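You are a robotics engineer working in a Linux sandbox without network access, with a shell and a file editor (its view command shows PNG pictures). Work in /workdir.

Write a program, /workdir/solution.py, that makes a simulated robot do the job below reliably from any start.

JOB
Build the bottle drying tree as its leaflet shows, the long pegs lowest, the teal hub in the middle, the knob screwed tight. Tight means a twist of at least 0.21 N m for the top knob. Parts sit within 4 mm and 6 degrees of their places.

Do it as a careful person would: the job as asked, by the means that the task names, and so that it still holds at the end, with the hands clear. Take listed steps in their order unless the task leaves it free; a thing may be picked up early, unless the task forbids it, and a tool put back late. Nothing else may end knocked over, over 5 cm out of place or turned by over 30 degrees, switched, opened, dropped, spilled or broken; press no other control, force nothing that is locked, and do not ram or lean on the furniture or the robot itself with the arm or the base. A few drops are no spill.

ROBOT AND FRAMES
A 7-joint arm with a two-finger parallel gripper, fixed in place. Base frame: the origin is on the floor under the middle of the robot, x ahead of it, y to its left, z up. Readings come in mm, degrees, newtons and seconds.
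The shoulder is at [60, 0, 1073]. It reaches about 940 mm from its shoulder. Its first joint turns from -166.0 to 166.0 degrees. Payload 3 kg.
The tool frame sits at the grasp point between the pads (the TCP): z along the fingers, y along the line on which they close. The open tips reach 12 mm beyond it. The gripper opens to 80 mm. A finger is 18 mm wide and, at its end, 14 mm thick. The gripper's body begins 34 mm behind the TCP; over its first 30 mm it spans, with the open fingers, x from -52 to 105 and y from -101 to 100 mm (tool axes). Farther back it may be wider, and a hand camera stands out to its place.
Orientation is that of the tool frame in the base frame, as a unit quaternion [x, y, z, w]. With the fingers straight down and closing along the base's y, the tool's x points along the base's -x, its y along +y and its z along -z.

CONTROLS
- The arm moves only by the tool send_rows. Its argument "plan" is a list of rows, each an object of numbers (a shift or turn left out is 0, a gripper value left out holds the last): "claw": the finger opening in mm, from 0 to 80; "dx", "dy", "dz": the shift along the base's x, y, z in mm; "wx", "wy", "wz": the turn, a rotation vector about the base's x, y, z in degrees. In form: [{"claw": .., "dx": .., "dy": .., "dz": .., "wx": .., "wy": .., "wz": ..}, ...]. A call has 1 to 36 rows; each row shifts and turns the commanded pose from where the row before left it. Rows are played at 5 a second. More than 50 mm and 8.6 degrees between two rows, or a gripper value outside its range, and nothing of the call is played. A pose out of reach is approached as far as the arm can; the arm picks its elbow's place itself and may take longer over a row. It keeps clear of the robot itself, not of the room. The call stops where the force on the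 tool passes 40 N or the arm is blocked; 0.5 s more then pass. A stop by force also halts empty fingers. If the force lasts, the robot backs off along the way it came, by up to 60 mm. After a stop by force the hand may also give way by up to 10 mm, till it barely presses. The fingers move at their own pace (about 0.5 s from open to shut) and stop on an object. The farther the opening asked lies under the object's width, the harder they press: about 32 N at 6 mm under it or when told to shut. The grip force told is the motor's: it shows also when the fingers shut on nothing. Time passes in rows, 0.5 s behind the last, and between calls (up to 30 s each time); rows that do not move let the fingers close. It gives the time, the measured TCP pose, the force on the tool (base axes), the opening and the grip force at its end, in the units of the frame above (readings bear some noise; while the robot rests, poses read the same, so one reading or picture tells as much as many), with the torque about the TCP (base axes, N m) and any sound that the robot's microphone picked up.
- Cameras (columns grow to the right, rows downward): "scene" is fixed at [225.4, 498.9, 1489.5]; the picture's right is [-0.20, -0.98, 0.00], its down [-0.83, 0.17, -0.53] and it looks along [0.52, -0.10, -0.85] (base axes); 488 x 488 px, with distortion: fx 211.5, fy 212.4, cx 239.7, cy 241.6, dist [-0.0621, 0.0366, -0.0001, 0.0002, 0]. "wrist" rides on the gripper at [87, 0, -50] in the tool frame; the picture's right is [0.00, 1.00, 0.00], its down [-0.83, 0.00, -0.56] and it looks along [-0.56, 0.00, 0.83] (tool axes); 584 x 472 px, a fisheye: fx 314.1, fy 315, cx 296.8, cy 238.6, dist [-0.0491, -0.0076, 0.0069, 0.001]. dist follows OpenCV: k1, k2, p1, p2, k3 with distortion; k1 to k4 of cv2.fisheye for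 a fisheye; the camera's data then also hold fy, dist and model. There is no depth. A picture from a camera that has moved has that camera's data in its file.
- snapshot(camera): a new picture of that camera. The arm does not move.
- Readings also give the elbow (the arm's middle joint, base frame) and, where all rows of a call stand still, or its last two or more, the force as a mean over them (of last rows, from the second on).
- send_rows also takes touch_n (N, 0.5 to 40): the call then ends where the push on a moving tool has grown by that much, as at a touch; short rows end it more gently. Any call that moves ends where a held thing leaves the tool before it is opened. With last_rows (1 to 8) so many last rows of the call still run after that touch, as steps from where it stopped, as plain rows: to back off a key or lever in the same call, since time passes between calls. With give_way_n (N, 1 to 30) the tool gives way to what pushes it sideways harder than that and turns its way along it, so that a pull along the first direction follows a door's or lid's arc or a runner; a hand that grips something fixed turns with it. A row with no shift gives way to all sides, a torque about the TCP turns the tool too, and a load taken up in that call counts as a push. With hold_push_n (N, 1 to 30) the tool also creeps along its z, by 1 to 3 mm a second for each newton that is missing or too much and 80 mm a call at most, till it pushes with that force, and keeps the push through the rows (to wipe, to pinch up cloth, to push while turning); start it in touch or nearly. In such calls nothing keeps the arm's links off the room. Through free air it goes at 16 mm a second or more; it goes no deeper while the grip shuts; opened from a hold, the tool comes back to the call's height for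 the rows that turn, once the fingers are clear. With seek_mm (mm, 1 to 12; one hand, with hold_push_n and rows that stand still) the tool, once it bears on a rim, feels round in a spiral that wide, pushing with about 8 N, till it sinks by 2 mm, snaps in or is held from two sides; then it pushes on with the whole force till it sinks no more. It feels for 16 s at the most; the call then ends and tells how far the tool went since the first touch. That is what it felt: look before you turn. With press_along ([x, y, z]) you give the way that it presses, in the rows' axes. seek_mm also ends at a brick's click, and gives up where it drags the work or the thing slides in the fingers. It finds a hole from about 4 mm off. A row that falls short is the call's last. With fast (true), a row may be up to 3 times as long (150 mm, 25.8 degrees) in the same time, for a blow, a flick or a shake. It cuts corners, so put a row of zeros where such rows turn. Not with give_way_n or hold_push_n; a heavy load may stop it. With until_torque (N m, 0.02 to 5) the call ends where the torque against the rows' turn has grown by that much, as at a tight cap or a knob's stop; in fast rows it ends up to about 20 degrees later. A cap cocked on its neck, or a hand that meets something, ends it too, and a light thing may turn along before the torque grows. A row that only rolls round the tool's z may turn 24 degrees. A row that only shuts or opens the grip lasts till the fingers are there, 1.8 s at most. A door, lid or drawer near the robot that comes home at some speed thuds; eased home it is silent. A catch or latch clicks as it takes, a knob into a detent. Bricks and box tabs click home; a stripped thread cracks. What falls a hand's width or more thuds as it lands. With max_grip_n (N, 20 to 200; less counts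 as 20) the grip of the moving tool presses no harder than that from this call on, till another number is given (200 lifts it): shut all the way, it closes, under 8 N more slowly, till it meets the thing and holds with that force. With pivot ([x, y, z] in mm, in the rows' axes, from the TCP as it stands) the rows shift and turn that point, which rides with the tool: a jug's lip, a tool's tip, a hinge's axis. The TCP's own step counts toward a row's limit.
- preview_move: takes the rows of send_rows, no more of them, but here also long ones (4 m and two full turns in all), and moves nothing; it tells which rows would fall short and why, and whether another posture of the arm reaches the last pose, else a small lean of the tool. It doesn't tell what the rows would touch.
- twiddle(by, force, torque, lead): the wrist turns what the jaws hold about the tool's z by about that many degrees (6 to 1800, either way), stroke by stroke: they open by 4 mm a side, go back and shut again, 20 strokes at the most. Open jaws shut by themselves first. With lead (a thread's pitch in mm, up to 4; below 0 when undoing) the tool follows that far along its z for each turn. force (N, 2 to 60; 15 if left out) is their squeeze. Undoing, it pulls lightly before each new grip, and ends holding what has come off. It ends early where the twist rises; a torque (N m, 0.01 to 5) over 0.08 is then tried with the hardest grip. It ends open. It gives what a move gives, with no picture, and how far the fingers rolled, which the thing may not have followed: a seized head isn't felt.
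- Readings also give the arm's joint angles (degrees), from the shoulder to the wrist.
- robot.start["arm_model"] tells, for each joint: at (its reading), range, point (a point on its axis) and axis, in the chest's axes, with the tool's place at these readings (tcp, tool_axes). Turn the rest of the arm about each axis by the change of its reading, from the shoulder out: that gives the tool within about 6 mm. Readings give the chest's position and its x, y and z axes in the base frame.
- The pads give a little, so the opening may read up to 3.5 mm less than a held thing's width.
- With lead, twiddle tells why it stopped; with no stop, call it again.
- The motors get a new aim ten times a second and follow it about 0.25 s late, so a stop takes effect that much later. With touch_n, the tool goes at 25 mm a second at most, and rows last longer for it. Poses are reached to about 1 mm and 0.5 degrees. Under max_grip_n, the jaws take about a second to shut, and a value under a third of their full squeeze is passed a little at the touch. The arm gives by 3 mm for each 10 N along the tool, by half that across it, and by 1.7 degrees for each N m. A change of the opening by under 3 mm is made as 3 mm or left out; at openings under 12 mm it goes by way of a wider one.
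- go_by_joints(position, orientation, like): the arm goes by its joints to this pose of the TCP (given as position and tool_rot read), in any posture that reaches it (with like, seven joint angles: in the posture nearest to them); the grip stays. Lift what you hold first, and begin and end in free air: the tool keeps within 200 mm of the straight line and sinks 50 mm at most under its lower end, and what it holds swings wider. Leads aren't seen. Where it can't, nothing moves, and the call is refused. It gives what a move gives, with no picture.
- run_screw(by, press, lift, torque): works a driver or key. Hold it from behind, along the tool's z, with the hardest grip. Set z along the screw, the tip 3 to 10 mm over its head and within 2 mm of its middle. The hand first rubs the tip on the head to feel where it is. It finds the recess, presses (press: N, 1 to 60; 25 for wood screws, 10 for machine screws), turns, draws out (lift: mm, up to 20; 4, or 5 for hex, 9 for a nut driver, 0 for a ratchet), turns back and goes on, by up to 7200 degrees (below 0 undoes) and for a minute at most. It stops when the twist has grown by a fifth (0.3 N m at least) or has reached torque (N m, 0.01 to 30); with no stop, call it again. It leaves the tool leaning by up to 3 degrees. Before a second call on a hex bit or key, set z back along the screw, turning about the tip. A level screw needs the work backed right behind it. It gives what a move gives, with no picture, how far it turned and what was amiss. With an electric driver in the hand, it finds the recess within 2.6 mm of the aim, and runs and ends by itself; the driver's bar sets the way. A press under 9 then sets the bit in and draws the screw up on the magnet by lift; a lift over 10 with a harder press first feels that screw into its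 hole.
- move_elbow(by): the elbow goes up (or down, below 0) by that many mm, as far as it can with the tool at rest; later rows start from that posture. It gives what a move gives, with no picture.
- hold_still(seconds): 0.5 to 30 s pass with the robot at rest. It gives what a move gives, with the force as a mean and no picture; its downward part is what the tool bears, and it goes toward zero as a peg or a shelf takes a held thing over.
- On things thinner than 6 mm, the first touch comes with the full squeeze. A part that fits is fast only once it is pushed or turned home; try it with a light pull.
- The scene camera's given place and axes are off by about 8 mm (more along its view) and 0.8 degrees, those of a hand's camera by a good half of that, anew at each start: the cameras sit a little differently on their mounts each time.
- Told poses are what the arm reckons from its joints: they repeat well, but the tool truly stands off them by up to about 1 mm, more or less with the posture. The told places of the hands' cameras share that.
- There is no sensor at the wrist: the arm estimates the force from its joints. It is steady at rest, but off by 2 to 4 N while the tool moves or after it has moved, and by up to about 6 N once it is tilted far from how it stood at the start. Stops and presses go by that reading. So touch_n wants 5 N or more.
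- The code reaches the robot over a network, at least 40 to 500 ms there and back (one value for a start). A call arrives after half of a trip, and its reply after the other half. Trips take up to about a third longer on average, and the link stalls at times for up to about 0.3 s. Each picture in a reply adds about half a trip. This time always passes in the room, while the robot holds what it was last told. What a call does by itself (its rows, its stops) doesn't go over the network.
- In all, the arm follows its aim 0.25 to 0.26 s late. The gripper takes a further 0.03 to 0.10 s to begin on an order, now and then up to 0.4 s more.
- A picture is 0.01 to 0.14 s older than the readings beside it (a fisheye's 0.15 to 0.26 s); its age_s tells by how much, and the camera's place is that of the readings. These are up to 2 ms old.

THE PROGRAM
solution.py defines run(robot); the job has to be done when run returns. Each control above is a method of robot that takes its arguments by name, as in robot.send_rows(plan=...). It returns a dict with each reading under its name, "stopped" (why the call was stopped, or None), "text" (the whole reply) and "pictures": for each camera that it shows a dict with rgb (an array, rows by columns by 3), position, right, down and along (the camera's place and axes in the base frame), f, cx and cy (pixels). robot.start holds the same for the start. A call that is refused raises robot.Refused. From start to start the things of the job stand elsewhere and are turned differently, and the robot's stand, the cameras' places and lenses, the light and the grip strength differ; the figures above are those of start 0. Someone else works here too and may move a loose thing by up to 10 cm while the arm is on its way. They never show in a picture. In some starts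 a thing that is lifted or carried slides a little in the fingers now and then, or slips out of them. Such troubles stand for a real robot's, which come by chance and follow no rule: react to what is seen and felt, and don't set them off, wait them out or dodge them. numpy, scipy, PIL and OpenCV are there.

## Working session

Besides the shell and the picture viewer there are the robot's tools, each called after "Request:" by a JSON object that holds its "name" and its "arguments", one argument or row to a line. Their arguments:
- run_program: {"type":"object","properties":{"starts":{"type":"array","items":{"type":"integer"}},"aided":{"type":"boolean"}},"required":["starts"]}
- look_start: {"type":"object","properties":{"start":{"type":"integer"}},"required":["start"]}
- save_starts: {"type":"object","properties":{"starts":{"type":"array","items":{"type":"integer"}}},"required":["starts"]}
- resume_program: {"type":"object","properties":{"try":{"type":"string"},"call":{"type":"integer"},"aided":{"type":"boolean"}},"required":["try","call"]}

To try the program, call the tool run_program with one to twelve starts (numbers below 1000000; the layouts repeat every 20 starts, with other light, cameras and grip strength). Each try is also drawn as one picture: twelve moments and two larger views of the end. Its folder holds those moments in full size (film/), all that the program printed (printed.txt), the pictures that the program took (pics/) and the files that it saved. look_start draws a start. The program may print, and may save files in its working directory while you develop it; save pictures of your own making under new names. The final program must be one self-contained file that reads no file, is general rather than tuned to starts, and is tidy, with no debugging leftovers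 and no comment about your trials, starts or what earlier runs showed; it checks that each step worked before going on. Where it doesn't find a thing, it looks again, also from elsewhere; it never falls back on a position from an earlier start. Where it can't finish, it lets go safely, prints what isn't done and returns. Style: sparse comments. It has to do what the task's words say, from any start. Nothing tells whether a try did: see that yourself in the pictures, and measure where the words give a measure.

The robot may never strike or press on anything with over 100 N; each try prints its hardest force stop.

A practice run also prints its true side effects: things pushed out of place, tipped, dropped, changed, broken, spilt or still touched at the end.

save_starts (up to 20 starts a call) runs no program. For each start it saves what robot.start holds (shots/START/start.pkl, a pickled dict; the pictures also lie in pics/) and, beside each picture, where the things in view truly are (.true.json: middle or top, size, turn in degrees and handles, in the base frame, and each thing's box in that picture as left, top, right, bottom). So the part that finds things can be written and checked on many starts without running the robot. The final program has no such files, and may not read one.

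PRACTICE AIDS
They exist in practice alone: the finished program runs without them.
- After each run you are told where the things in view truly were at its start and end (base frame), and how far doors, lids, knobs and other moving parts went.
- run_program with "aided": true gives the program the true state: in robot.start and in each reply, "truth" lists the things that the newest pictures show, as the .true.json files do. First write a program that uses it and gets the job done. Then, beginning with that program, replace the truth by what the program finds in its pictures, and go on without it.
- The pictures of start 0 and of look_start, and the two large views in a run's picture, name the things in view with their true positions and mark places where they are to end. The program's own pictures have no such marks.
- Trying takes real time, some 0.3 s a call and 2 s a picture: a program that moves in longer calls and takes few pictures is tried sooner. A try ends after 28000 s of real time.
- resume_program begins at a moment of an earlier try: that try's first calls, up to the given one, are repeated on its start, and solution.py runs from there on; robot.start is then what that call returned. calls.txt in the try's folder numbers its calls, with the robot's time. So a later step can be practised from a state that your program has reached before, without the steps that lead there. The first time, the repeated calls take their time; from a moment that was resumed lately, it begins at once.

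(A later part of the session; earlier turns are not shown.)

```bash
cd /workdir && cat src/c_vision.py src/d_arm.py
```

```text
# ---------------------------------------------------------------- pictures

MOUNT = pose(Rotation.from_euler("ZXY", [90, -34.2, 0], degrees=True).as_matrix(), [86.3, 0, -51.1])


def sample(image, pixels):
    flat = pixels.reshape(-1, 2).astype(np.float32)
    grid = np.resize(flat, (len(flat) // 1000 + 1, 1000, 2))
    values = cv2.remap(image, grid, None, cv2.INTER_LINEAR, borderMode=cv2.BORDER_REPLICATE)
    return values.reshape(-1, *image.shape[2:])[:len(flat)].reshape(*pixels.shape[:-1], *image.shape[2:])


def edge_field(image, floor):
    """Edge directions as doubled angles; the length runs from 0 (flat) to 1 (a clear edge)."""
    gx, gy = (cv2.Scharr(image, cv2.CV_32F, *order, scale=1 / 32) for order in ((1, 0), (0, 1)))
    power = np.sum(gx * gx + gy * gy, -1, keepdims=True)
    return np.stack([np.sum(gx * gx - gy * gy, -1), np.sum(2 * gx * gy, -1)], -1) / (power + floor ** 2)


class View:
    """A picture of the wrist camera. The mount (camera in the tool frame) is shared by all views."""

    def __init__(self, picture, position, opening, mount):
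        axes = Rotation.from_matrix(np.column_stack([picture[k] for k in ("right", "down", "along")])).as_matrix()
        self.tool, self.mount = pose(axes @ MOUNT[:3, :3].T, position), mount
        self.focal, self.centre = np.array([picture["f"], picture["fy"]]), np.array([picture["cx"], picture["cy"]])
        self.lens = np.r_[np.array(picture["dist"])[3::-1], 1]
        self.boxes = hand_boxes(opening + 3)[:5]
        self.image = cv2.GaussianBlur(np.asarray(picture["rgb"], np.float32), (0, 0), 0.7)
        self.logs = np.log(self.image + 25)
        self.size = np.array(self.image.shape[1::-1])
        self.grain = max(np.percentile(norm(np.diff(self.logs[40:300, 100:-100], axis=1)), 35), 0.004)
        self.fields = {0: edge_field(self.logs, 2 * self.grain)}

    @property
    def camera(self):
        return self.tool @ self.mount

    @property
    def eye(self):
        return self.camera[:3, 3]

    def project(self, points):
        local = (points - self.eye) @ self.camera[:3, :3]
        off = norm(local[..., :2])[..., None] + 1e-9
        angle = np.minimum(np.arctan2(off, local[..., 2:]), 1.5)
        return self.centre + self.focal * local[..., :2] / off * angle * np.polyval(self.lens, angle ** 2)

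    def rays(self, pixels):
        flat = (pixels - self.centre) / self.focal
        angle = bent = norm(flat)[..., None]
        for _ in range(5):
            angle = bent / np.polyval(self.lens, angle ** 2)
        return np.concatenate([unit(flat) * np.sin(angle), np.cos(angle)], -1) @ self.camera[:3, :3].T

    def sees(self, points, others=()):
        pixels = self.project(points)
        seen = np.all((pixels > 4) & (pixels < self.size - 5), -1) & (norm(pixels - self.centre) < 322)
        eye = self.mount[:3, 3]
        ray = carry(inverse(self.tool), points) - eye + 1e-9
        for box in self.boxes:
            low, high = (box[0] - eye) / ray, (box[1] - eye) / ray
            enter, leave = np.minimum(low, high).max(1), np.maximum(low, high).min(1)
            seen &= ~((enter < leave) & (leave > 0) & (enter < 0.985))
        for part in others:
            seen &= ~part.covers(points, self.eye, 1.0)
        return seen

    def mask(self, balls):
        """A picture that is 0 where the balls show and 1 elsewhere."""
        mask = np.ones(self.image.shape[:2], np.float32)
        sizes = 1.15 * self.focal[0] * (balls[:, 3] + 3) / norm(balls[:, :3] - self.eye)
        for pixel, size in zip(self.project(balls[:, :3]).astype(int).tolist(), sizes):
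            cv2.circle(mask, pixel, int(size), 0, -1)
        return mask

    def outline(self, part, others=()):
        points, tangents = part.shape.outline(carry(inverse(part.pose), self.eye[None])[0])
        bare = points[:, 2] >= part.sunk - 0.01
        points, tangents = carry(part.pose, points), tangents @ part.pose[:3, :3].T
        seen = bare & self.sees(points, others) & ~part.covers(points, self.eye, -0.3)
        return points[seen], tangents[seen]

    def trace(self, points, tangents):
        pixels = self.project(points)
        return pixels, unit(self.project(points + 0.1 * tangents) - pixels)[..., ::-1] * [1, -1]

    def match(self, points, tangents, blur=0):
        """For each point of an outline: near 1 where the picture has an edge that runs the same way."""
        pixels, normal = self.trace(points, tangents)
        if blur not in self.fields:
            self.fields[blur] = cv2.GaussianBlur(self.fields[0], (0, 0), blur)
        field = sample(self.fields[blur], pixels)
        x, y = np.moveaxis(normal, -1, 0)
        return field[..., 0] * (x * x - y * y) + field[..., 1] * 2 * x * y

    def nearest_edges(self, points, tangents, reach):
        """The way across each outline point, how far (pixels) the edge lies that way, and a weight."""
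        pixels, normal = self.trace(points, tangents)
        steps = np.arange(-reach - 1, reach + 1.01, 0.5)
        across = pixels[:, None] + normal[:, None] * steps[:, None]
        sideways = normal[:, None, ::-1] * [1, -1]
        profile = np.mean([sample(self.image, across + k * sideways) for k in (-1.2, 0, 1.2)], axis=0)
        slope = norm((profile[:, 2:] - profile[:, :-2]) / (profile.mean(1, keepdims=True) + 25))
        left, mid, right, steps = slope[:, :-2], slope[:, 1:-1], slope[:, 2:], steps[2:-2]
        merit = (mid >= left) * (mid > right) * np.sqrt(mid) * np.exp(-0.6 * (steps / reach) ** 2)
        rows, best = np.arange(len(points)), merit.argmax(1)
        left, mid, right = left[rows, best], mid[rows, best], right[rows, best]
        offset = steps[best] + 0.25 * np.clip((left - right) / np.minimum(left - 2 * mid + right, -1e-9), -2, 2)
        return normal, offset, np.clip((mid / self.grain - 1) / 3, 0, 1) * (merit[rows, best] > 0)

    def tint(self, points):
        """Log ratios red to green and blue to green."""
        colour = np.log(sample(self.image, self.project(points)) + 6)
        return colour[..., [0, 2]] - colour[..., [1]]


def support(part, views, others=()):
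    """How well the pictures bear out the part's outline, from 0 to 1."""
    marks = np.concatenate([view.match(*view.outline(part, others)) for view in views])
    return marks.sum() / max(len(marks), 25)


def nudged(frame, change):
    return frame @ pose(turn(change[3:]), change[:3])


def fit(part, views, slack, reaches, others=(), frame=None, expected=None, mount_slack=None):
    """The part moved onto the pictures' edges.

    slack says how far it may shift along and turn about the axes of frame (its own, if none is given) from
    the expected pose. With mount_slack the camera's mount is corrected as well.
    """
    expected = part.pose if expected is None else expected
    frame = expected if frame is None else frame
    inner, mount = inverse(frame) @ expected, views[0].mount.copy()
    offset = inverse(frame) @ part.pose @ inverse(inner)
    change = np.r_[offset[:3, 3], turn_of(offset[:3, :3]), np.zeros(6)]
    prior = np.diag(1 / np.r_[slack, mount_slack or [1e-4] * 6] ** 2)
    for reach in reaches:
        moved = nudged(frame, change[:6])
        part, rows = part.placed(moved @ inner), []
        for view in views:
            points, tangents = view.outline(part, others)
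            if len(points) < 5:
                continue
            normal, miss, weight = view.nearest_edges(points, tangents, reach)
            pixels, camera = view.project(points), view.camera[:3, :3]
            pull = np.stack([np.sum((view.project(points + 0.01 * e) - pixels) * normal, 1) for e in (X, Y, Z)], 1) * 100
            rows.append((np.c_[pull @ frame[:3, :3], np.radians(np.cross(points - moved[:3, 3], pull)) @ frame[:3, :3],
                               -pull @ camera, -np.radians(np.cross(points - view.eye, pull)) @ camera], miss, weight))
        if not rows:
            break
        jac, miss, weight = joined(rows)
        step = np.zeros(12)
        for share in (0.6, 0.4, 0.3, 0.2, 0.2):
            trust = weight / (1 + ((miss - jac @ step) / max(share * reach, 0.4)) ** 2)
            step = np.linalg.solve(prior + jac.T @ (jac * trust[:, None]), jac.T @ (trust * miss) - prior @ change)
        change += step
        if mount_slack:
            views[0].mount[:] = nudged(mount, change[6:])
    return part.placed(nudged(frame, change[:6]) @ inner)


# ---------------------------------------------------------------- moving

class Room:
    """The things on the bench. origin is where the base first stood; back points from there to the leaflet."""

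    def __init__(self):
        self.origin = self.back = self.dish = self.knob = None
        self.loose, self.hubs, self.pegs = [], [], {}
        self.holes, self.planned = [], []

    @property
    def tree(self):
        return [part for part in (self.dish, *self.hubs, *self.pegs.values(), self.knob) if part]

    @property
    def parts(self):
        return self.tree + self.loose + self.planned

    @contextmanager
    def foreseen(self, tiers):
        """For the time being, counts that many tiers as built."""
        for level, (kind, _) in enumerate(TIERS[:tiers]):
            hub = Part(kind, shifted(self.dish.pose, (COLLAR + level * HUB_HEIGHT) * Z))
            self.planned += [hub] + [seated_peg(level, hub, number) for number in range(4)]
        try:
            yield
        finally:
            self.planned = []

    def around(self, part):
        return [other for other in self.parts if other is not part and norm(other.at - part.at) < 190]

    def spot(self, right, back):
        return self.origin + right * np.cross(self.back, Z) + back * self.back

    def height_over(self, points, floor):
        """Distance above the floor level and in front of the leaflet, which leans behind the dish."""
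        if self.origin is None:
            return points[..., 2] - BENCH - STUD_TOP - 20
        offset = points - self.origin
        leaflet = (118 - offset @ self.back) * 0.87 + offset[..., 2] * 0.49
        return np.minimum(offset[..., 2] - floor, leaflet)

    def balls(self, skip=()):
        racks = np.reshape([[*(hole.at + 10 * Z), 26] for hole in self.holes], (-1, 4))
        return np.vstack([racks] + [part.balls() for part in self.parts if part not in skip])

    def clearance(self, tools, joints, opening, held=None, skip=()):
        """Free room round hand, wrist and the held part (given in tool axes) at each pose; at most 40."""
        boxes, balls = hand_boxes(opening), self.balls(skip)
        tips = np.array([[x, y, z] for box in boxes for x in box[:, 0] for y in box[:, 1] for z in box[:, 2]])
        free = self.height_over(carry(tools, tips), np.repeat([-14] * 4 + [5] * 5, 8)).min(1)
        links = np.concatenate([carry(tools, np.outer([-135, -175, -215], Z)),
                                joints[:, 5:6] + np.array([[0], [0.2], [0.4]]) * (joints[:, 3:4] - joints[:, 5:6])], 1)
        round_bits = [(links, np.array([52, 55, 55, 75, 75, 75]))]
        if held:
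            round_bits.append((carry(tools, held.balls()[:, :3]), held.balls()[:, 3]))
        for centres, radii in round_bits:
            free = np.minimum(free, (self.height_over(centres, 0) - radii).min(1))
            for centre, radius in zip(np.swapaxes(centres, 0, 1), radii):
                free = np.minimum(free, (cdist(centre, balls[:, :3]) - balls[:, 3] - radius).min(1, initial=40))
        near = cdist(tools[:, :3, 3], balls[:, :3]).min(0) < 220
        local = carry(inverse(tools), balls[near, :3]).astype(np.float32)
        for low, high in boxes.astype(np.float32):
            outside = np.maximum(np.maximum(low - local, local - high), 0)
            free = np.minimum(free, (np.sqrt(np.einsum("...i,...i", outside, outside)) - balls[near, 3]).min(1, initial=40))
        return free


class Arm:
    def __init__(self, robot, room):
        self.robot, self.room, self.kinematics = robot, room, Kinematics(robot.start)
        self.mount = MOUNT.copy()
        self.held, self.lost_at, self.wary = None, None, False
        self.read(robot.start)

    def read(self, reply):
        self.reply = reply
        self.tool = pose(Rotation.from_quat(reply["tool_rot"]).as_matrix(), reply["position"])
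        self.gap, self.joints = reply["finger_gap"], np.array(reply["joint angles"])
        if self.held and self.gap < WIDTH[self.held.kind] - 6:
            kind, self.held, self.lost_at = self.held.kind, None, self.tool[:3, 3]
            raise Trouble(f"the {NAME[kind]} slipped out of the fingers")
        return reply

    def view(self):
        picture = self.robot.snapshot(camera="wrist")["pictures"]["wrist"]
        view = View(picture, self.tool[:3, 3], self.gap, self.mount)
        self.tool = view.tool
        return view

    def rate(self, tools, opening, held=None, skip=(), q=None):
        """Joint angles, spare degrees and clearance for each pose."""
        q, spare = self.kinematics.solve(tools, q)
        free, good = np.full(len(tools), -50.0), spare > 0
        if good.any():
            free[good] = self.room.clearance(tools[good], self.kinematics.forward(q[good])[1], opening, held, skip)
        return q, spare, free

    def follow(self, path, claw=None, **options):
        """Plays the poses as rows. Returns why it stopped, or None."""
        before = np.concatenate([self.tool[None], path[:-1]])
        moves = np.c_[path[:, :3, 3] - before[:, :3, 3], turn_of(path[:, :3, :3] @ np.swapaxes(before[:, :3, :3], 1, 2))]
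        rows = [dict(zip(("dx", "dy", "dz", "wx", "wy", "wz"), move.tolist())) for move in moves]
        if claw is not None:
            rows[0]["claw"] = float(claw)
        for first in range(0, len(rows), 36):
            if self.read(self.robot.send_rows(plan=rows[first:first + 36], **options))["stopped"]:
                return self.reply["stopped"]
        return None

    @staticmethod
    def paced(path, step):
        """The way through these poses in rows that start and end gently."""
        cost = np.cumsum([0] + [max(d / step, a / 7, 1e-6) for d, a in map(apart, path, path[1:])])
        count = int(cost[-1]) + 1
        speed = np.minimum(1, np.minimum(np.arange(count + 2) + 1, np.arange(count + 2, 0, -1)) / 2.5)
        marks = np.interp(np.cumsum(speed) / speed.sum() * cost[-1], cost, np.arange(len(path)))
        legs = np.minimum(marks.astype(int), len(path) - 2)
        return np.array([between(path[i], path[i + 1], [m - i])[0] for i, m in zip(legs, marks)] + [path[-1]])

    def move(self, *goals, step=25, claw=None, **options):
        return self.follow(self.paced([self.tool, *goals], step), claw, **options)

    def grip(self, opening, **options):
        self.follow(self.tool[None], opening, **options)

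    def route(self, goal, opening):
        """The lowest way to the goal that keeps clear of everything, or else the roomiest."""
        best, shares = (-np.inf, None), np.linspace(0, 1, 30)[:, None]
        lowest, rises = min(self.tool[2, 3], goal[2, 3]), (0, 50, 100, 150, 200, 260, 330)[3 * self.wary:]
        for rise, draw_in in [(rise, draw_in) for rise in rises for draw_in in (0, 0.15)]:
            ends = np.array([shifted(t, max(lowest + rise - t[2, 3], 0) * Z
                                     + draw_in * (self.kinematics.shoulder - t[:3, 3]) * [1, 1, 0]) for t in (self.tool, goal)])
            q = self.kinematics.seed(ends)
            q[0] = self.joints * [1, 1, 0, 1, 1, 1, 1]
            q = self.kinematics.solve(ends, q)[0]
            swing = q[0] + shares * (q[1] - q[0])
            path = np.concatenate([between(self.tool, ends[0], shares[:-1:3, 0]), self.kinematics.forward(swing)[0],
                                   between(ends[1], goal, shares[2::3, 0])])
            q, spare = self.kinematics.solve(path, np.r_[[q[0]] * 10, swing, [q[1]] * 10], 8)
            free = self.room.clearance(path, self.kinematics.forward(q)[1], opening, self.held)
            wanted = np.minimum(25, np.min([free[i] - 1 + 0.15 * norm(path[:, :3, 3] - path[i, :3, 3]) for i in (0, -1)], 0))
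            merit = min((free - wanted).min(), (spare - min(spare[0], spare[-1], 0) + 3).min())
            if merit >= 0:
                return path
            best = max(best, (merit, path), key=lambda pair: pair[0])
        if best[0] < -12:
            raise Trouble("no clear way for the arm")
        return best[1]

    def travel(self, goal, claw=None):
        if abs(self.joints[2]) > 20:
            self.read(self.robot.move_elbow(by=150))
        path = self.route(goal, self.gap if claw is None else max(claw, self.gap))
        stopped = self.follow(self.paced(list(path), 32), claw)
        if not stopped and apart(self.tool, goal)[0] > 2:
            stopped = self.move(goal)
        self.wary = bool(stopped) or max(apart(self.tool, goal)) > 5
        if self.wary:
            raise Trouble("the arm was held up on its way")

    def look_at(self, target, distance, yaw=0.0, pitch=0.0):
        """A view of the target from about that direction; at yaw 0 the camera faces the back of the bench."""
        wishes = np.array([(y, p, d) for y in range(-90, 91, 15) for p in range(-45, 31, 7) for d in (1, 1.2, 1.5)], float)
        rot = fingers_down(heading(self.room.back) + yaw + wishes[:, 0], pitch + 3 + wishes[:, 1])
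        tools = pose(rot, target - rot @ self.mount[:3, 3] - distance * wishes[:, 2:] * (rot @ self.mount[:3, 2]))
        _, spare, free = self.rate(tools, 80, self.held)
        cost = abs(wishes[:, 0]) / 2 + abs(wishes[:, 1] + 3) + 50 * wishes[:, 2] + np.maximum(12 - spare, 0)
        cost[(spare < 0) | (free < 20)] = np.inf
        if np.isinf(cost.min()):
            raise Trouble("no place to look from")
        self.travel(tools[cost.argmin()], None if self.held else 80)
        return self.view()
```

```bash
cd /workdir && cat src/e_finding.py src/f_planning.py
```

```text
# ---------------------------------------------------------------- finding things

STANDING = [6, 6, 0.4, 0.1, 0.1, 8]
RESTING = {"white": (0, 64, 127, 180), "teal": (0, 64, 127, 180), "knob": (0, 90, 180), "long": (90,), "short": (90,)}


def level_grid(middle, half_size, height, cell):
    steps = np.arange(-half_size, half_size, cell)
    x, y = np.meshgrid(middle[0] + steps, middle[1] + steps)
    return np.dstack([x, y, np.full_like(x, height)])


def peaks(score, grid, count, spacing):
    score, found = score.copy(), []
    while len(found) < count and score.max() > 0:
        best = np.unravel_index(score.argmax(), score.shape)
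        found.append((grid[best], score[best]))
        score[norm(grid - grid[best]) < spacing] = 0
    return found


def seen_on(view, grid):
    coarse = grid[::4, ::4]
    seen = view.sees(coarse.reshape(-1, 3)).reshape(coarse.shape[:2])
    return cv2.resize(seen.astype(np.float32), grid.shape[1::-1], interpolation=cv2.INTER_NEAREST)


def ring_score(views, grid, radius, width):
    """How much each place of a level grid looks like the middle of a circle."""
    cell = norm(grid[0, 1] - grid[0, 0])
    x, y = np.moveaxis(level_grid((0, 0), cell * (int((radius + 3 * width) / cell) + 0.5), 0, cell), -1, 0)[:2] + cell / 2
    band = np.exp(-0.5 * ((np.hypot(x, y) - radius) / width) ** 2)
    band, double = band / band.sum(), 2 * np.arctan2(y, x)
    total, weight = 0, 0.4
    for view in views:
        seen = seen_on(view, grid) * np.minimum(1, (330 / norm(grid - view.eye)) ** 2)
        field = edge_field(sample(view.logs, view.project(grid)), 2.5 * view.grain) * seen[..., None]
        total = total + sum(cv2.filter2D(field[..., i], -1, band * f(double)) for i, f in enumerate((np.cos, np.sin)))
        weight = weight + cv2.filter2D(seen, -1, band)
    return total / weight


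def best_of(part, places, views, others=(), weights=1.0, blur=1.2):
    """Among poses near the part's own, the one whose outline suits the pictures best, and its score."""
    score, moves = np.zeros(len(places)), places @ inverse(part.pose)
    for view in views:
        points, tangents = view.outline(part, others)
        if len(points):
            score += view.match(carry(moves, points), tangents @ np.swapaxes(moves[:, :3, :3], 1, 2), blur).sum(1)
    score = np.maximum(score, 1) * weights
    return part.placed(places[score.argmax()]), score.max()


def lattice(*axes):
    return np.stack(np.meshgrid(*axes, indexing="ij"), -1).reshape(-1, len(axes)).astype(float)


def settle(part, views, others=(), yaws=(0,), reach=4):
    """An upright part fitted near where it is thought to be."""
    steps = np.linspace(-reach, reach, 2 * int(reach / 1.5) + 1)
    tries = [best_of(turned, shifted(turned.pose, lattice(steps, steps, [0])), views, others)
             for yaw in yaws for turned in [part.placed(part.pose @ spin(yaw))]]
    return fit(max(tries, key=lambda pair: pair[1])[0], views, STANDING, (4, 3, 2, 2), others)


def find_dish(view, middle):
    grid = level_grid(middle, 420, BENCH + DISH_HEIGHT, 2)
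    for at, score in peaks(ring_score([view], grid, DISH_RADIUS - 2, 2.5), grid, 1, 50):
        if score > 0.28:
            return Part("dish", pose(at=at - DISH_HEIGHT * Z))
    return None


def calibrate(dish, views):
    """Corrects the camera's mount and the dish's pose together, from views all round the post."""
    mount, results = views[0].mount, []
    for yaw in range(0, 90, 30):
        mount[:] = MOUNT
        found = Part("dish", shifted(spin(yaw), dish.at))
        for reaches, slack in (((14, 12, 10, 8, 6), [10, 10, 0.5, 0.02, 0.02, 30]), ((5, 4, 3, 3, 2, 2), STANDING)):
            found = found.placed(upright(found.pose, found.at * [1, 1, 0] + BENCH * Z))
            found = fit(found, views, slack, reaches, mount_slack=[6, 6, 6, 0.6, 0.6, 0.6])
        results.append((support(found, views), found, mount.copy()))
    quality, found, mount[:] = max(results, key=lambda result: result[0])
    return found, quality


def board_tint(views, dish):
    spots = np.vstack([ring(dish.at, Z, radius)[0] for radius in (100, 110, 120, 135, 150)])
    return np.median(np.vstack([view.tint(spots[view.sees(spots)]) for view in views]), 0)


def colour_share(kind, views, points, board, seen):
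    """The share of the views in which each point has the colour of that kind of part (a peg's cap)."""
    total = weight = 0
    for view, counts in zip(views, seen):
        red, blue = np.moveaxis(view.tint(points) - board, -1, 0)
        strength = {"long": blue - 0.5, "short": -blue - 0.25, "white": np.minimum(blue + 0.02, red + 0.55)}
        total = total + counts * np.clip(strength.get(kind, -red - 0.35) / 0.25, 0, 1)
        weight = weight + counts
    return total / np.maximum(weight, 1e-3)


def coloured(part, views, board, others=()):
    """How much of a part (of a peg: its cap) has the colour it should have."""
    below, radius = {"white": (9, 11), "teal": (9, 11), "knob": (11, 8)}.get(part.kind, (8, 2.5))
    points = np.vstack([ring(part.top - below * part.axis, axis, radius)[0] for axis in (X, Y, Z)])
    return colour_share(part.kind, views, points, board, [view.sees(points, others) for view in views]).mean()


def colour_spots(kind, views, grid, board, count, masks=None):
    """Places of a level grid where the views agree on a patch of that kind's colour and size."""
    seen = [seen_on(view, grid) * np.minimum(330 / norm(grid - view.eye), 1.2) ** 2 for view in views]
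    if masks:
        seen = [counts * sample(mask, view.project(grid)) for counts, mask, view in zip(seen, masks, views)]
    share = (colour_share(kind, views, grid, board, seen) ** 2).astype(np.float32)
    if masks:
        share *= 1 - 0.55 ** sum(counts > 0.2 for counts in seen)
    size = {"white": 24, "teal": 24, "knob": KNOB_RADIUS}.get(kind, CAP_RADIUS) / norm(grid[0, 1] - grid[0, 0])
    return peaks(cv2.GaussianBlur(share, (0, 0), size / 2) - cv2.GaussianBlur(share, (0, 0), 1.5 * size), grid, count, 20)


def is_there(part, views, board, others=()):
    return support(part, views, others) > (0.22 if part.kind in PEGS else 0.38) and coloured(part, views, board, others) > 0.45


def refit(part, views, others):
    """The part fitted close to where it is thought to stand, lie or sit."""
    if not part.fallen:
        return settle(part, views, others, (-6, 0, 6) if part.kind in HUBS else (0,), 6)
    if part.kind in PEGS:
        return fit(part, views, [1, 1, 3, 2, 2, 0.01], (6, 4, 3, 2, 2), others)
    return fit(part, views, [0.7, 0.7, 2, 0.3, 0.3, 2.5 if part.kind in HUBS else 0.01], (5, 4, 3, 2, 2), others)


def find_standing(kind, views, room, board):
    """Upright parts of a kind that stand apart from those the room knows, the clearest first."""
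    height = LENGTH[kind] - {"knob": 8, "long": 6, "short": 6}.get(kind, 0)
    grid = level_grid(room.spot(0, -50), 460, BENCH + height, 2)
    if kind in HUBS:
        spots = peaks(ring_score(views, grid, HUB_RADIUS, 1.5), grid, 8, 20)
    else:
        spots = colour_spots(kind, views, grid, board, 14)
    found = []
    for top, score in spots:
        part = Part(kind, pose(at=top - height * Z), RACK_HEIGHT * (kind in PEGS))
        taken = np.vstack([other.balls() for other in room.parts + found])
        crowded = (norm(taken[:, :3] - top) - taken[:, 3]).min() < (6 if kind in PEGS else 12)
        near = sorted((view for view in views if view.sees(top[None])[0]), key=lambda view: norm(view.eye - top))[:3]
        if score < (0.25 if kind in HUBS else 0.42) or crowded or not near or room.height_over(part.at, -99) < 0:
            continue
        part = settle(part, near, yaws=range(0, 90, 8) if kind in HUBS else (0,))
        if is_there(part, near, board):
            found.append(part)
    return found


def stray_spots(kind, views, room, board, grids, likely):
    """Where the kind's colour shows and no known thing accounts for it; first what is clear and near the likely place."""
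    balls = np.vstack([part.balls() for part in room.parts])
    if kind == "white":
        balls = np.vstack([balls, [[*at, 25] for radius in (25, 60) for at in ring(room.dish.at, Z, radius)[0][::4]]])
    masks, found = [view.mask(balls) for view in views], []
    spots = [spot for grid in grids for spot in colour_spots(kind, views, grid, board, 12, masks)]
    for at, score in sorted(spots, key=lambda spot: norm((spot[0] - likely)[:2]) / 1200 - spot[1]):
        if score > 0.15 and (at - room.origin) @ room.back < 150 and all(norm(at - other) > 45 for other in found):
            found.append(at)
    return found


def lying_ways(kind):
    """The ways in which a fallen part may be turned."""
    tilts, step = {"knob": (range(0, 181, 15), 15), "long": (range(15, 180, 15), 15), "short": (range(15, 180, 15), 15)}.get(
        kind, (RESTING[kind], 7.5))
    return [turn(yaw * Z) @ turn(tilt * Y) @ turn(45 * (kind == "white") * Z) for tilt in tilts
            for yaw in np.arange(0, 360 if tilt % 180 else 90 if kind in HUBS else 1, step)]


def find_fallen(kind, mark, views, board, others):
    """The part in any pose, with its colour's middle near the mark, or None."""
    anchor = (LENGTH[kind] - CAP_LENGTH / 2 if kind in PEGS else LENGTH[kind] / 2) * Z
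    if kind in PEGS:
        steps = np.arange(-7.5, 8, 2.5)
        changes = pose(turn(lattice(steps, steps, [0])))
    else:
        steps = np.arange(-3, 4) * (4 if kind in HUBS else 1.5)
        changes = pose(at=lattice(steps, steps, steps[1:-1]))
    tries = []
    for rot in lying_ways(kind):
        frame = pose(rot, mark)
        part = Part(kind, frame @ pose(at=-anchor))
        tries.append(best_of(part, frame @ changes @ pose(at=-anchor), views, blur=2.5))
    results, steps = [], np.arange(-3, 3.1, 1.5)
    for part, _ in sorted(tries, key=lambda pair: -pair[1])[:8]:
        part = best_of(part, shifted(part.pose, lattice(steps, steps, steps)), views, others)[0]
        part = fit(part, views, [4, 4, 4, 6, 6, 6], (6, 5, 4, 3, 2, 2), others, frame=part.pose @ pose(at=anchor))
        results.append((support(part, views, others), part))
    part = max(results, key=lambda result: result[0])[1]
    if part.tilt < 6:
        part = part.placed(upright(part.pose, part.at))
    elif kind not in HUBS:
        part = part.placed(pose(turn(heading(part.axis) * Z) @ turn(part.tilt * Y), part.at))
    return part if is_there(part, views, board, others) else None


def cap_score(kind, places, view, board):
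    """For each pose of a peg: near 1 where the cap's colour begins at its neck."""
    neck = LENGTH[kind] - CAP_LENGTH
    toward = unit(carry(inverse(places), view.eye[None])[..., 0, :] * [1, 1, 0])[..., None, :]
    points = np.outer(neck + np.array([2, 4, 6, -2.5, -5, -8]), Z) + PEG_RADIUS * toward
    share = colour_share(kind, [view], carry(places, points), board, [1.0])
    return share[..., :3].mean(-1) - share[..., 3:].mean(-1)


def find_in_hand(held, view, board):
    """The held part (in tool axes) where the picture shows it now, or None."""
    part, results = held.placed(view.tool @ held.pose), []
    far, wide = (40, 9) if held.kind in PEGS else (16, 7.5) if held.kind in HUBS else (10, 4.5)
    down, across, swing = lattice(np.arange(-6, far, 1.5), np.arange(-wide, wide + 1, 1.5), np.arange(-18, 19, 2)).T
    slid = pose(at=np.outer(-down, held.axis) + np.outer(across, np.cross(Y, held.axis)))
    places = view.tool @ pose(turn(np.outer(swing, Y))) @ slid @ held.pose
    weights = np.exp(-(across / 14) ** 2 - (swing / 40) ** 2)
    if held.kind in PEGS:
        weights *= 0.5 + np.maximum(cap_score(held.kind, places, view, board), 0)
    for start, slack, bonus in ((part, [0.7, 0.5, 0.7, 0.4, 0.4, 0.4], 0.1),
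                                (best_of(part, places, [view], weights=weights)[0], [3, 0.7, 3, 0.5, 3, 2], 0)):
        found = fit(start, [view], slack, (4, 3, 2, 2), frame=view.tool)
        colour = cap_score(held.kind, found.pose, view, board) if held.kind in PEGS else coloured(found, [view], board)
        results.append((support(found, [view]) + 0.2 * colour + bonus, found))
    quality, found = max(results, key=lambda result: result[0])
    return found.placed(inverse(view.tool) @ found.pose) if quality > 0.45 else None


# ---------------------------------------------------------------- choosing grips

STAND_OFF, LIFT = 50.0, 45.0


def open_width(kind):
    return WIDTH[kind] + 22


def backed(tools, by=STAND_OFF):
    return shifted(tools, -by * tools[..., :3, 2])


def symmetries(kind):
    return spin(np.arange(0.0, 360, 90 if kind in HUBS else 15))


def grips_for(kind, fallen=False):
    """Tool poses in the part's frame, each with a cost.

    An option gives the tool's pitch, its depth under the part's top, how far it stays back, and the cost.
    """
    if kind in HUBS:
        options = [(0, 9, 0, 0), (0, 3, 0, 15), (20, 8, 0, 6), (-20, 8, 0, 6), (-38, 10, 0, 10), (-57, 14, 0, 4)]
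        odd = [(57, 12, 0, 10)] + [(pitch, 48, 8, 20) for pitch in (-150, -120, 120, 150, 180)]
    elif kind == "knob":
        options = [(0, 7.5, 0, 0), (-35, 6, 0, 10), (-20, 6, 0, 10), (15, 6, 0, 10)]
        odd = [(pitch, 11 + 5 * (abs(pitch) > 120), 0, 10) for pitch in (-150, -115, -90, -65, 65, 90, 115, 150, 180)]
    else:
        options = [(pitch, min(34, (28 - 6.5 * abs(np.sin(np.radians(pitch)))) / np.cos(np.radians(pitch))) - less, 0,
                    abs(pitch + 10) / 8 + 25 * (pitch < -45) + 2 * less)
                   for pitch in (-62, -50, -42, -32, -20, -10, 0, 12, 24, 36, 48) for less in (0, 5)]
        odd = [(side * pitch, 25, back, 25 + back) for side in (1, -1)
               for pitch, back in ((90, 0), (90, 7), (78, 0), (78, 8.6), (68, 3), (68, 9.4))]
    between_sockets = 45 * (kind == "white")
    return [(backed(pose(fingers_down(between_sockets, pitch), (LENGTH[kind] - depth) * Z), back), cost)
            for pitch, depth, back, cost in options + odd * fallen]


def effort(arm, stations, opening, skip=(), held=None):
    """Joint angles at the first of the stations, and a cost for passing them all (inf: impossible).

    A held part counts at the last station only.
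    """
    q, spare, free = arm.rate(stations[0], opening, skip=skip)
    for tools in stations[1:]:
        good = (spare > 0) & (free > 2)
        if good.any():
            _, also_spare, also_free = arm.rate(tools[good], opening, held if tools is stations[-1] else None, skip, q[good])
            spare[good], free[good] = np.minimum(spare[good], also_spare), np.minimum(free[good], also_free)
    cost = 30 * np.exp(-np.maximum(spare, 0) / 8) + 60 * np.exp(-np.maximum(free - 2, 0) / 4)
    return q, np.where((spare > 0) & (free > 2), cost, np.inf)


class Seat:
    """Places where a part may go, moving along their z.

    Heights count from there: the part begins to enter at entry and is safely in under inside. A part that slides
    home by itself may be let go as high as that.
    """

    def __init__(self, kind, places, entry, inside, slides=False):
        self.kind, self.places, self.entry, self.inside = kind, np.reshape(places, (-1, 4, 4)), entry, inside
        self.axis = self.places[0, :3, 2]
        stops, margins = lattice(np.arange(0, inside - 4 if slides else 1, 3), (35, 14) if kind in PEGS else (20,)).T
        self.manners = np.c_[entry + margins, stops]
        self.manner_cost = 0.5 * stops + np.maximum(stops - 60, 0) + margins.max() - margins

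    def homes(self, grip):
        """The poses in which the part may end, and a cost for each."""
        homes = (self.places[:, None] @ symmetries(self.kind)).reshape(-1, 4, 4)
        askew = self.kind == "knob" and angle_between(grip[:3, 2], -Z) > 3.5
        return homes, np.full(len(homes), np.inf if askew else 0.0)

    def ways_in(self, arm, grip):
        """For each home: its pose, the heights at which to hover and to let go, joint angles and cost."""
        homes, liking = self.homes(grip)
        tools = np.repeat(homes @ grip, len(self.manners), 0)
        hover, last = (shifted(tools, np.outer(np.tile(heights, len(homes)), self.axis)) for heights in self.manners.T)
        halfway = shifted(last, (hover - last)[:, :3, 3] / 2)
        q, cost = effort(arm, [last, hover, halfway, backed(last), backed(last, 25)], open_width(self.kind) + 8)
        cost = cost.reshape(len(homes), -1) + self.manner_cost
        best = cost.argmin(1)
        return homes, self.manners[best], q[np.arange(len(homes)) * len(self.manners) + best], cost.min(1) + liking


class Rest(Seat):
    """Free spots on the board that stay easy to reach. A part is set down as upright (a peg: as flat) as the hand can."""

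    def __init__(self, kind, arm):
        room, yaws = arm.room, np.arange(0.0, 360, 30)
        spots = np.array([room.spot(*at) for at in lattice(np.arange(-240, 241, 20), np.arange(-175, 30, 25))])
        balls = room.balls()
        free = (cdist(spots[:, :2], balls[:, :2]) - balls[:, 3]).min(1) - (50 if kind in HUBS else 20)
        good = (free > 5) & (norm(spots - room.dish.at) > 165)
        tools = pose(fingers_down(yaws), spots[good, None] + 15 * Z).reshape(-1, 4, 4)
        with room.foreseen(len(TIERS)):
            cost = effort(arm, [tools, backed(tools)], open_width(kind))[1].reshape(-1, len(yaws)).min(1)
        cost = np.minimum(cost, 100) + 20 * np.exp(-free[good] / 15)
        best = np.argsort(cost)[:6]
        super().__init__(kind, pose(at=spots[good][best]), 6, 12)
        self.cost = cost[best]

    def homes(self, grip):
        leans = np.arange(-165, 181, 15)
        cost = 3.0 * abs(abs(leans) - 90 * (self.kind in PEGS))
        leans = pose(turn(np.outer(leans, grip[:3, 1])))
        cost[angle_between((leans @ grip)[:, :3, 2], -Z) > 60] = np.inf
        best = np.argsort(cost)[:3]
        leaning = Part(self.kind, leans[best])
        leans = shifted(leaning.pose, -LENGTH[self.kind] / 2 * leaning.pose[:, :3, 2] * [1, 1, 0] - np.outer(leaning.lowest, Z))
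        homes = self.places[:, None, None] @ spin(np.arange(0, 360, 30))[:, None] @ leans
        return homes.reshape(-1, 4, 4), np.broadcast_to(self.cost[:, None, None] + cost[best], homes.shape[:3]).ravel()


def ways_to_take(arm, part, grip):
    """For each turn of the part that looks the same: its pose, joint angles and cost."""
    places, opening = part.pose @ symmetries(part.kind), open_width(part.kind)
    tools, held = places @ grip, Part(part.kind, inverse(grip)) if part.fallen else None
    q, cost = effort(arm, [tools, backed(tools), backed(tools, 22), shifted(tools, LIFT * Z)], opening, [part], held)
    tips = carry(tools, lattice([-9, 9], [-opening / 2 - 14, opening / 2 + 14], [12]))
    cost[tips[..., 2].min(1) < part.lowest + 0.5] = np.inf
    return places, q, cost + 0.01 * abs(q - arm.joints).sum(1)


def choose(arm, parts, seats):
    """The hardest seat that can be filled, as (cost, seat, part, the part's turned pose, grip), or None."""
    best = {}
    for grip, liking in grips_for(seats[0].kind, any(part.fallen for part in parts)):
        takes = [(part, *ways_to_take(arm, part, grip)) for part in parts]
        takes = [take for take in takes if np.isfinite(take[3]).any()]
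        for seat in seats if takes else ():
            q_put, put = seat.ways_in(arm, grip)[2:]
            for part, places, q_take, take in takes:
                cost = liking + take + (put + 0.03 * abs(q_take[:, None] - q_put).sum(2)).min(1)
                if cost.min() < best.get(seat, [np.inf])[0]:
                    best[seat] = cost.min(), seat, part, places[cost.argmin()], grip
    return max(best.values(), key=lambda plan: plan[0], default=None)
```

```bash
cd /workdir && cat src/g_job.py
```

```text
# ---------------------------------------------------------------- looking round

class Lookout:
    """Keeps the room's record in step with what the camera shows."""

    def __init__(self, arm):
        self.arm, self.room, self.board = arm, arm.room, None

    def find_base(self):
        arm, room = self.arm, self.room
        scene, foot = arm.robot.start["pictures"]["scene"], arm.kinematics.shoulder * [1, 1, 0] + BENCH * Z
        aim = scene["position"] + np.multiply(scene["along"], (BENCH - scene["position"][2]) / scene["along"][2])
        for swing, reach in ((0, 600), (20, 640), (-20, 640), (0, 520), (45, 600), (-45, 600)):
            room.origin, room.dish, room.back = None, None, turn((heading(aim - foot) + swing) * Z)[:, 0]
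            room.dish = find_dish(arm.look_at(foot + reach * room.back, 420), foot + reach * room.back)
            if room.dish is None:
                continue
            room.origin, room.back = room.dish.at, unit(room.dish.at - foot)
            views = [arm.look_at(room.origin + up * Z, distance, yaw, pitch) for up, distance, yaw, pitch in
                     ((60, 280, 0, -8), (120, 200, -65, -8), (170, 150, 0, -20), (120, 200, 65, -8), (110, 220, 0, 15))]
            room.dish, quality = calibrate(room.dish, views)
            if quality > 0.5:
                faces = (room.dish.pose @ symmetries("white"))[:, :3, 0]
                room.origin, room.back = room.dish.at, unit(faces[np.argmax(faces @ room.back)] * [1, 1, 0])
                self.board = board_tint(views, room.dish)
                return
            arm.mount[:] = MOUNT
        raise Trouble("the base was not found")

    def move_tree(self, place):
        change = place @ inverse(self.room.dish.pose)
        for part in self.room.tree:
            part.pose = change @ part.pose

    def find_tree_again(self):
        arm, room = self.arm, self.room
        for yaw in (0, -50, 50):
            rim = find_dish(arm.look_at(room.dish.at, 460, yaw), room.dish.at)
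            if rim is None:
                continue
            self.move_tree(shifted(room.dish.pose, rim.at - room.dish.at))
            views = [arm.look_at(room.dish.at + 110 * Z, 240, side, -8) for side in (-60, 0, 60)]
            tree = settle(assembly(room.dish, room.tree[1:]), views, yaws=range(-45, 45, 5))
            if support(tree, views) > 0.4:
                return self.move_tree(tree.pose)
        raise Trouble("the base was not found")

    def drift(self, view):
        """How far the tree, seen from here, stands from its place in the record; None if it isn't there."""
        room, held = self.room, self.arm.held
        tree, others = assembly(room.dish, room.hubs), [*room.pegs.values(), held.placed(view.tool @ held.pose)]
        seen = fit(tree, [view], [2, 2, 0.01, 0.01, 0.01, 0.01], (6, 4, 3, 2, 2), others)
        return seen.at - tree.at if support(seen, [view], others) > 0.3 else None

    def sight(self, part, views=()):
        """The part as the pictures show it in about that place, or None. On doubt it is looked at from elsewhere."""
        views, others = list(views), self.room.around(part)
        for yaw in (0, -55, 55):
            if yaw or not views:
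                views.append(self.arm.look_at(part.middle, 200, yaw, -10))
            seen = refit(part, views, others)
            if is_there(seen, views, self.board, others):
                return seen
        return None

    def missing(self, kind):
        wanted = sum((hub == kind) + 4 * (peg == kind) for hub, peg in TIERS) + (kind == "knob")
        return wanted - sum(part.kind == kind for part in [*self.room.parts, self.arm.held] if part)

    def record(self, part):
        room = self.room
        room.loose.append(part)
        if part.sunk and not part.fallen:
            room.holes = [hole for hole in room.holes if norm(hole.at - part.at) > 15] + [part]

    def search(self, first=False):
        """Finds the parts that are not accounted for, standing or fallen."""
        arm, room, views, tried = self.arm, self.room, [], []
        for number, (back, *angle) in enumerate(((-70, 350, 0, -10), (-30, 300, 40, -20), (-150, 380, -40, -15))):
            latest = [arm.look_at(room.spot(right, back), *angle) for right in (-270, -100, 100, 270)]
            views += latest
            for kind in filter(self.missing, NAME):
                for part in find_standing(kind, latest, room, self.board):
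                    part = self.missing(kind) and (part if first else self.sight(part))
                    if part:
                        self.record(part)
            if arm.lost_at is not None and any(map(self.missing, NAME)):
                under = arm.lost_at * [1, 1, 0] + BENCH * Z
                views += [arm.look_at(under, 280, 25 * number + yaw, -25) for yaw in (-70, 20)]
            if arm.lost_at is not None or number == 2:
                for kind in filter(self.missing, NAME):
                    self.search_fallen(kind, views, tried)
            if not any(map(self.missing, NAME)):
                return

    def search_fallen(self, kind, views, tried):
        arm, room = self.arm, self.room
        grids = [level_grid(room.dish.at, 480 if up < 45 else 130, BENCH + up, 3) for up in range(-6, 200, 12)]
        spots = stray_spots(kind, views, room, self.board, grids, room.origin if arm.lost_at is None else arm.lost_at)
        for spot in [spot for spot in spots if all(was != kind or norm(spot - at) > 30 for was, at in tried)][:4]:
            tried.append((kind, spot))
            close = [arm.look_at(spot, 200, yaw, pitch) for yaw, pitch in ((0, -25), (-60, 0), (60, 0))]
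            grids = [level_grid(spot, 45, spot[2] + up, 1.5) for up in range(-30, 31, 3)]
            marks = stray_spots(kind, close, room, self.board, grids, spot)
            part = marks and find_fallen(kind, marks[0], close, self.board, room.parts)
            if part:
                self.record(part)
            if not self.missing(kind):
                return


# ---------------------------------------------------------------- the job

NUDGES = np.array([0 * X, 0 * X, X, -X, Y, -Y])
SNUG, TIGHT = 0.15, 0.4


class Job:
    def __init__(self, robot):
        self.robot, self.room = robot, Room()
        self.arm = Arm(robot, self.room)
        self.lookout = Lookout(self.arm)
        self.written_off, self.tree_moved, self.tight = {}, False, False

    # seats

    def hub_seat(self, level):
        height = COLLAR + level * HUB_HEIGHT
        return Seat(TIERS[level][0], shifted(self.room.dish.pose, height * Z), STUD_TOP - height, STUD_TOP - height - 26, True)

    def knob_seat(self):
        height = COLLAR + len(TIERS) * HUB_HEIGHT
        return Seat("knob", shifted(self.room.dish.pose, height * Z), STUD_TOP - height, STUD_TOP - height - 2.4)

    def parking(self, kind):
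        """A free hole of the rack for a peg, the board for other parts."""
        holes = [hole.pose for hole in self.room.holes
                 if hole.kind == kind and all(norm(part.at - hole.at) > 15 for part in self.room.loose)]
        return Seat(kind, holes, RACK_HEIGHT, RACK_HEIGHT - 12) if holes else Rest(kind, self.arm)

    # handling

    def stock(self, kind):
        """The loose parts of a kind; those that have gone missing are searched for."""
        missing = self.lookout.missing
        if missing(kind) > self.written_off.get(kind, 0) or all(part.kind != kind for part in self.room.loose):
            self.lookout.search()
            self.written_off = {other: missing(other) for other in NAME}
        parts = [part for part in self.room.loose if part.kind == kind]
        if not parts:
            raise Trouble(f"no {NAME[kind]} was found")
        return parts

    def take(self, part, place, grip):
        arm, room, kind = self.arm, self.room, part.kind
        part.pose = place
        arm.travel(backed(place @ grip), open_width(kind))
        seen = self.lookout.sight(part, [arm.view()])
        if seen is None:
            room.loose = [other for other in room.loose if other is not part and not (part.sunk and other.kind == kind)]
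            room.holes = [hole for hole in room.holes if hole is not part]
            raise Trouble(f"the {NAME[kind]} was no longer where it had been")
        part.pose = place if part.fallen else seen.pose
        goal = part.pose @ grip
        if max(apart(arm.tool, backed(goal))) > 15:
            arm.travel(backed(goal), open_width(kind))
        room.loose.remove(part)
        arm.move(backed(goal, 40), goal, step=5, touch_n=14)
        if apart(arm.tool, goal)[0] < 3.5:
            arm.grip(0)
        if abs(arm.gap - WIDTH[kind]) > 4:
            arm.lost_at = part.middle
            self.let_go(kind)
            raise Trouble(f"the fingers missed the {NAME[kind]}")
        arm.held = Part(kind, inverse(arm.tool) @ part.pose)
        arm.move(shifted(arm.tool, LIFT * (part.axis if part.sunk else Z)), step=12)
        self.check_hand()

    def fetch(self, seats):
        """Takes up a part for one of the seats, after setting it aside if need be. Returns that seat."""
        for _ in range(4):
            parts = self.stock(seats[0].kind)
            fallen = [part for part in parts if part.fallen]
            if fallen and self.set_aside(fallen):
                continue
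            in_the_way = fallen or [part for part in parts if norm(part.at - self.room.dish.at) < 165]
            plan = choose(self.arm, in_the_way, seats) or choose(self.arm, parts, seats)
            if plan:
                self.take(*plan[2:])
                return plan[1]
            if not self.set_aside(parts):
                break
        raise Trouble(f"there is no way to take a {NAME[seats[0].kind]} to its place")

    def check_hand(self):
        """Looks how the held part sits in the fingers."""
        view = self.arm.view()
        self.arm.held = find_in_hand(self.arm.held, view, self.lookout.board) or self.arm.held
        return view

    def bring(self, seat):
        """Carries the held part to over its seat. Returns its pose when home, and the heights to hover and let go at."""
        arm = self.arm
        for _ in range(3):
            grip = inverse(arm.held.pose)
            homes, heights, q, cost = seat.ways_in(arm, grip)
            best = np.argmin(cost + 0.03 * abs(q - arm.joints).sum(1))
            if np.isinf(cost[best]):
                raise Trouble(f"the {NAME[seat.kind]} could not be put in as it was held")
            arm.travel(shifted(homes[best] @ grip, heights[best, 0] * seat.axis))
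            view = self.check_hand()
            if max(apart(grip, inverse(arm.held.pose))) < 4:
                break
        drift = self.lookout.drift(view) if seat.places[0, 2, 3] > BENCH + 10 else 0 * Z
        if drift is None:
            self.tree_moved = True
            raise Trouble("the base was no longer where it had been")
        return shifted(homes[best], drift), *heights[best]

    def put(self, seat):
        """Brings the held part into the seat and keeps hold of it. Returns its pose when home."""
        arm = self.arm

        def go(level, **options):
            return arm.move(shifted(aim, level * seat.axis) @ inverse(arm.held.pose), **options)

        def height():
            return ((arm.tool @ arm.held.pose)[:3, 3] - aim[:3, 3]) @ seat.axis

        for nudge in NUDGES * (1.3 if seat.kind == "knob" else 2):
            home, hover, stop = self.bring(seat)
            aim = shifted(home, seat.places[0, :3, :3] @ nudge)
            if not go(seat.entry + 3, step=4, touch_n=10):
                go(stop or -6, step=2, touch_n=10)
            if abs(height() - stop) > 3:
                self.check_hand()
            if stop + 3 < height() < seat.inside and seat.kind != "knob":
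                go(stop or -3, step=2, touch_n=20)
            if -4.5 < height() < seat.inside:
                return home
            go(hover, step=8)
        raise Trouble(f"the {NAME[seat.kind]} would not go in")

    def let_go(self, kind):
        arm, self.arm.held = self.arm, None
        arm.grip(open_width(kind) + 8)
        arm.move(backed(arm.tool))

    def set_down(self, seat):
        part = Part(seat.kind, self.put(seat), 0 if isinstance(seat, Rest) else RACK_HEIGHT)
        self.let_go(seat.kind)
        if part.fallen:
            self.arm.lost_at = part.middle
        else:
            self.lookout.record(part)

    def set_aside(self, parts):
        """Moves one of the parts to where it is easy to take. Returns whether that could be done."""
        plan = choose(self.arm, parts, [self.parking(parts[0].kind)])
        if plan:
            self.take(*plan[2:])
            self.set_down(plan[1])
        return bool(plan)

    def empty_hand(self):
        arm = self.arm
        for seat_for in (self.parking, lambda kind: Rest(kind, self.arm)):
            if arm.held:
                with suppress(Trouble):
                    self.set_down(seat_for(arm.held.kind))
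        if arm.held:
            with suppress(Trouble):
                arm.move(shifted(arm.tool, (BENCH - arm.held.placed(arm.tool @ arm.held.pose).lowest) * Z), step=4, touch_n=8)
                arm.lost_at = arm.tool[:3, 3]
                self.let_go(arm.held.kind)

    # steps

    def mount_hub(self, level):
        lookout, seat = self.lookout, self.hub_seat(level)
        hub = lookout.missing(seat.kind) and lookout.sight(Part(seat.kind, seat.places[0]))
        if not hub:
            self.fetch([seat])
            self.put(seat)
            self.let_go(seat.kind)
            hub = lookout.sight(Part(seat.kind, seat.places[0]), [self.arm.view()])
        if not hub or abs(hub.at[2] - seat.places[0, 2, 3]) > 3.5:
            self.arm.lost_at = self.room.dish.at
            raise Trouble(f"the {NAME[seat.kind]} is not down on the post")
        self.room.hubs.append(hub.placed(upright(hub.pose, seat.places[0, :3, 3])))

    def make_room(self):
        """Moves away the parts from which the growing tree would keep the hand."""
        for tiers, seat in enumerate([self.hub_seat(1), self.hub_seat(2), self.knob_seat()], 1):
            parts = self.stock(seat.kind)
            with self.room.foreseen(tiers):
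                plan = choose(self.arm, parts, [seat])
                easy = plan and ways_to_take(self.arm, plan[2], plan[4])[2].min() < 45
            if not easy:
                self.set_aside(parts)

    def square_hub(self, level):
        """Turns a hub to the middle of its play on the post, by the peg that the hand holds in it."""
        arm, room = self.arm, self.room
        askew = turn_of(room.hubs[level].pose[:3, :3] @ room.dish.pose[:3, :3].T)[2]
        if abs(askew) > 1.2:
            arm.move(turned_about(room.dish.at, -(askew + np.sign(askew)) * Z) @ arm.tool, step=1, touch_n=12)
            for part in [room.hubs[level]] + [peg for (tier, _), peg in room.pegs.items() if tier == level]:
                part.pose = turned_about(room.dish.at, -askew * Z) @ part.pose

    def mount_peg(self, level):
        arm, room = self.arm, self.room
        hub, kind = room.hubs[level], TIERS[level][1]
        seats = {Seat(kind, hub.pose @ socket_pose(hub.kind, number), SOCKET_DEPTH, SOCKET_DEPTH - 12): number
                 for number in range(4) if (level, number) not in room.pegs}
        seat = self.fetch(list(seats))
        self.put(seat)
        self.square_hub(level)
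        self.let_go(kind)
        view = arm.view()
        if not self.check_peg(level, seats[seat], [view]):
            raise Trouble(f"the {NAME[kind]} did not stay home in its socket")
        hub.pose = upright(refit(hub, [view], room.around(hub)).pose, hub.at)

    def check_peg(self, level, number, views):
        """Whether the socket holds its peg; the record is set to what is seen."""
        room, peg = self.room, seated_peg(level, self.room.hubs[level], number)
        room.pegs.pop((level, number), None)
        seen = self.lookout.sight(peg, views)
        if seen is None:
            self.arm.lost_at = peg.middle
        elif (seen.at - peg.at) @ peg.axis > 4:
            room.loose.append(seen)
        else:
            room.pegs[level, number] = seen
        return (level, number) in room.pegs

    def reach_knob(self, depth):
        """Puts the open fingers round the knob on the post, with room for the wrist to turn."""
        arm, knob = self.arm, self.room.knob
        tools = pose(fingers_down(np.arange(0.0, 360, 15)), knob.top - depth * Z)
        stations = [tools, turned_about(knob.at, -45 * Z) @ tools]
        q, cost = effort(arm, stations, open_width("knob"), [knob])
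        goal = tools[np.argmin(cost + 0.1 * abs(q - arm.joints).sum(1))]
        if apart(arm.tool, goal)[0] > 15:
            arm.travel(backed(goal), open_width("knob"))
        if arm.move(goal, step=4, touch_n=14):
            raise Trouble("something is in the way to the knob")

    def tighten(self):
        """The last turn, pressing down so that the loose base stays put. Returns whether the twist was felt."""
        arm = self.arm
        self.reach_knob(6)
        arm.grip(0)
        arm.follow(np.array([arm.tool] * 6), hold_push_n=9)
        turns = turned_about(self.room.knob.at, np.outer(np.arange(1, 25) * -1.5, Z))
        stopped = arm.follow(turns @ arm.tool, hold_push_n=9, until_torque=TIGHT)
        arm.follow(shifted(arm.tool, (0 if stopped else 3) * Z)[None], open_width("knob"))
        return "torque" in str(stopped)

    def mount_knob(self):
        arm, room, seat = self.arm, self.room, self.knob_seat()
        if not room.knob:
            self.fetch([seat])
            self.put(seat)
            room.knob, arm.held = Part("knob", arm.tool @ arm.held.pose), None
        pressed = False
        for _ in range(7):
            if arm.gap > WIDTH["knob"] + 6:
                self.reach_knob(7.5)
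            before = arm.tool[2, 3]
            reply = arm.read(self.robot.twiddle(by=1800, force=20, torque=SNUG, lead=THREAD_LEAD))
            room.knob.pose = shifted(room.knob.pose, (arm.tool[2, 3] - before) * Z)
            room.knob = self.lookout.sight(room.knob, [arm.view()])
            if room.knob is None:
                arm.lost_at = room.dish.at
                raise Trouble("the knob came off the post")
            if "twist" in str(reply["stopped"]) and room.knob.at[2] < seat.places[0, 2, 3] + 2.5:
                self.tight = pressed and abs(reply["fingers rolled"]) < 120 or self.tighten()
                if self.tight:
                    return self.let_go("knob")
                pressed = True
        self.let_go("knob")
        raise Trouble("the knob did not come tight")

    def inspect(self):
        views = [self.arm.look_at(self.room.dish.at + 130 * Z, 270, yaw, -15) for yaw in (-55, 55, 0)]
        for level, number in list(self.room.pegs):
            self.check_peg(level, number, views)

    def attempt(self, step, *arguments):
        """Runs a step, and again after trouble, until the same trouble keeps coming back."""
        troubles = []
        while True:
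            try:
                if self.tree_moved:
                    self.lookout.find_tree_again()
                    self.tree_moved = False
                return step(*arguments)
            except (Trouble, self.robot.Refused) as trouble:
                troubles.append(str(trouble))
                self.empty_hand()
                if len(troubles) == 8 or troubles.count(troubles[-1]) == 3:
                    raise Trouble(troubles[-1]) from None

    def open_sockets(self, level):
        return 4 - sum(tier == level for tier, _ in self.room.pegs)

    def left_to_do(self):
        left = []
        for level, (hub, peg) in enumerate(TIERS):
            left += [f"the {NAME[hub]} of tier {level + 1}"] * (level >= len(self.room.hubs))
            left += [f"{self.open_sockets(level)} of the {NAME[peg]}s of tier {level + 1}"] * bool(self.open_sockets(level))
        return left + ["screwing the knob tight"] * (not self.tight)

    def build(self):
        self.attempt(self.lookout.find_base)
        self.attempt(self.lookout.search, True)
        for _ in range(3):
            for level in range(len(TIERS)):
                if level == len(self.room.hubs):
                    self.attempt(self.mount_hub, level)
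                    if level == 0:
                        with suppress(Trouble):
                            self.attempt(self.make_room)
                for _ in range(self.open_sockets(level)):
                    self.attempt(self.mount_peg, level)
            if not self.tight:
                self.attempt(self.mount_knob)
            self.attempt(self.inspect)
            if not self.left_to_do():
                return
        raise Trouble("pegs keep coming out")


def run(robot):
    job = Job(robot)
    try:
        job.build()
        print("The drying tree is built and its knob is tight.")
    except Trouble as trouble:
        print(f"Stopped: {trouble}. Not done: {', '.join(job.left_to_do()) or 'the last look at the tree'}.")
```

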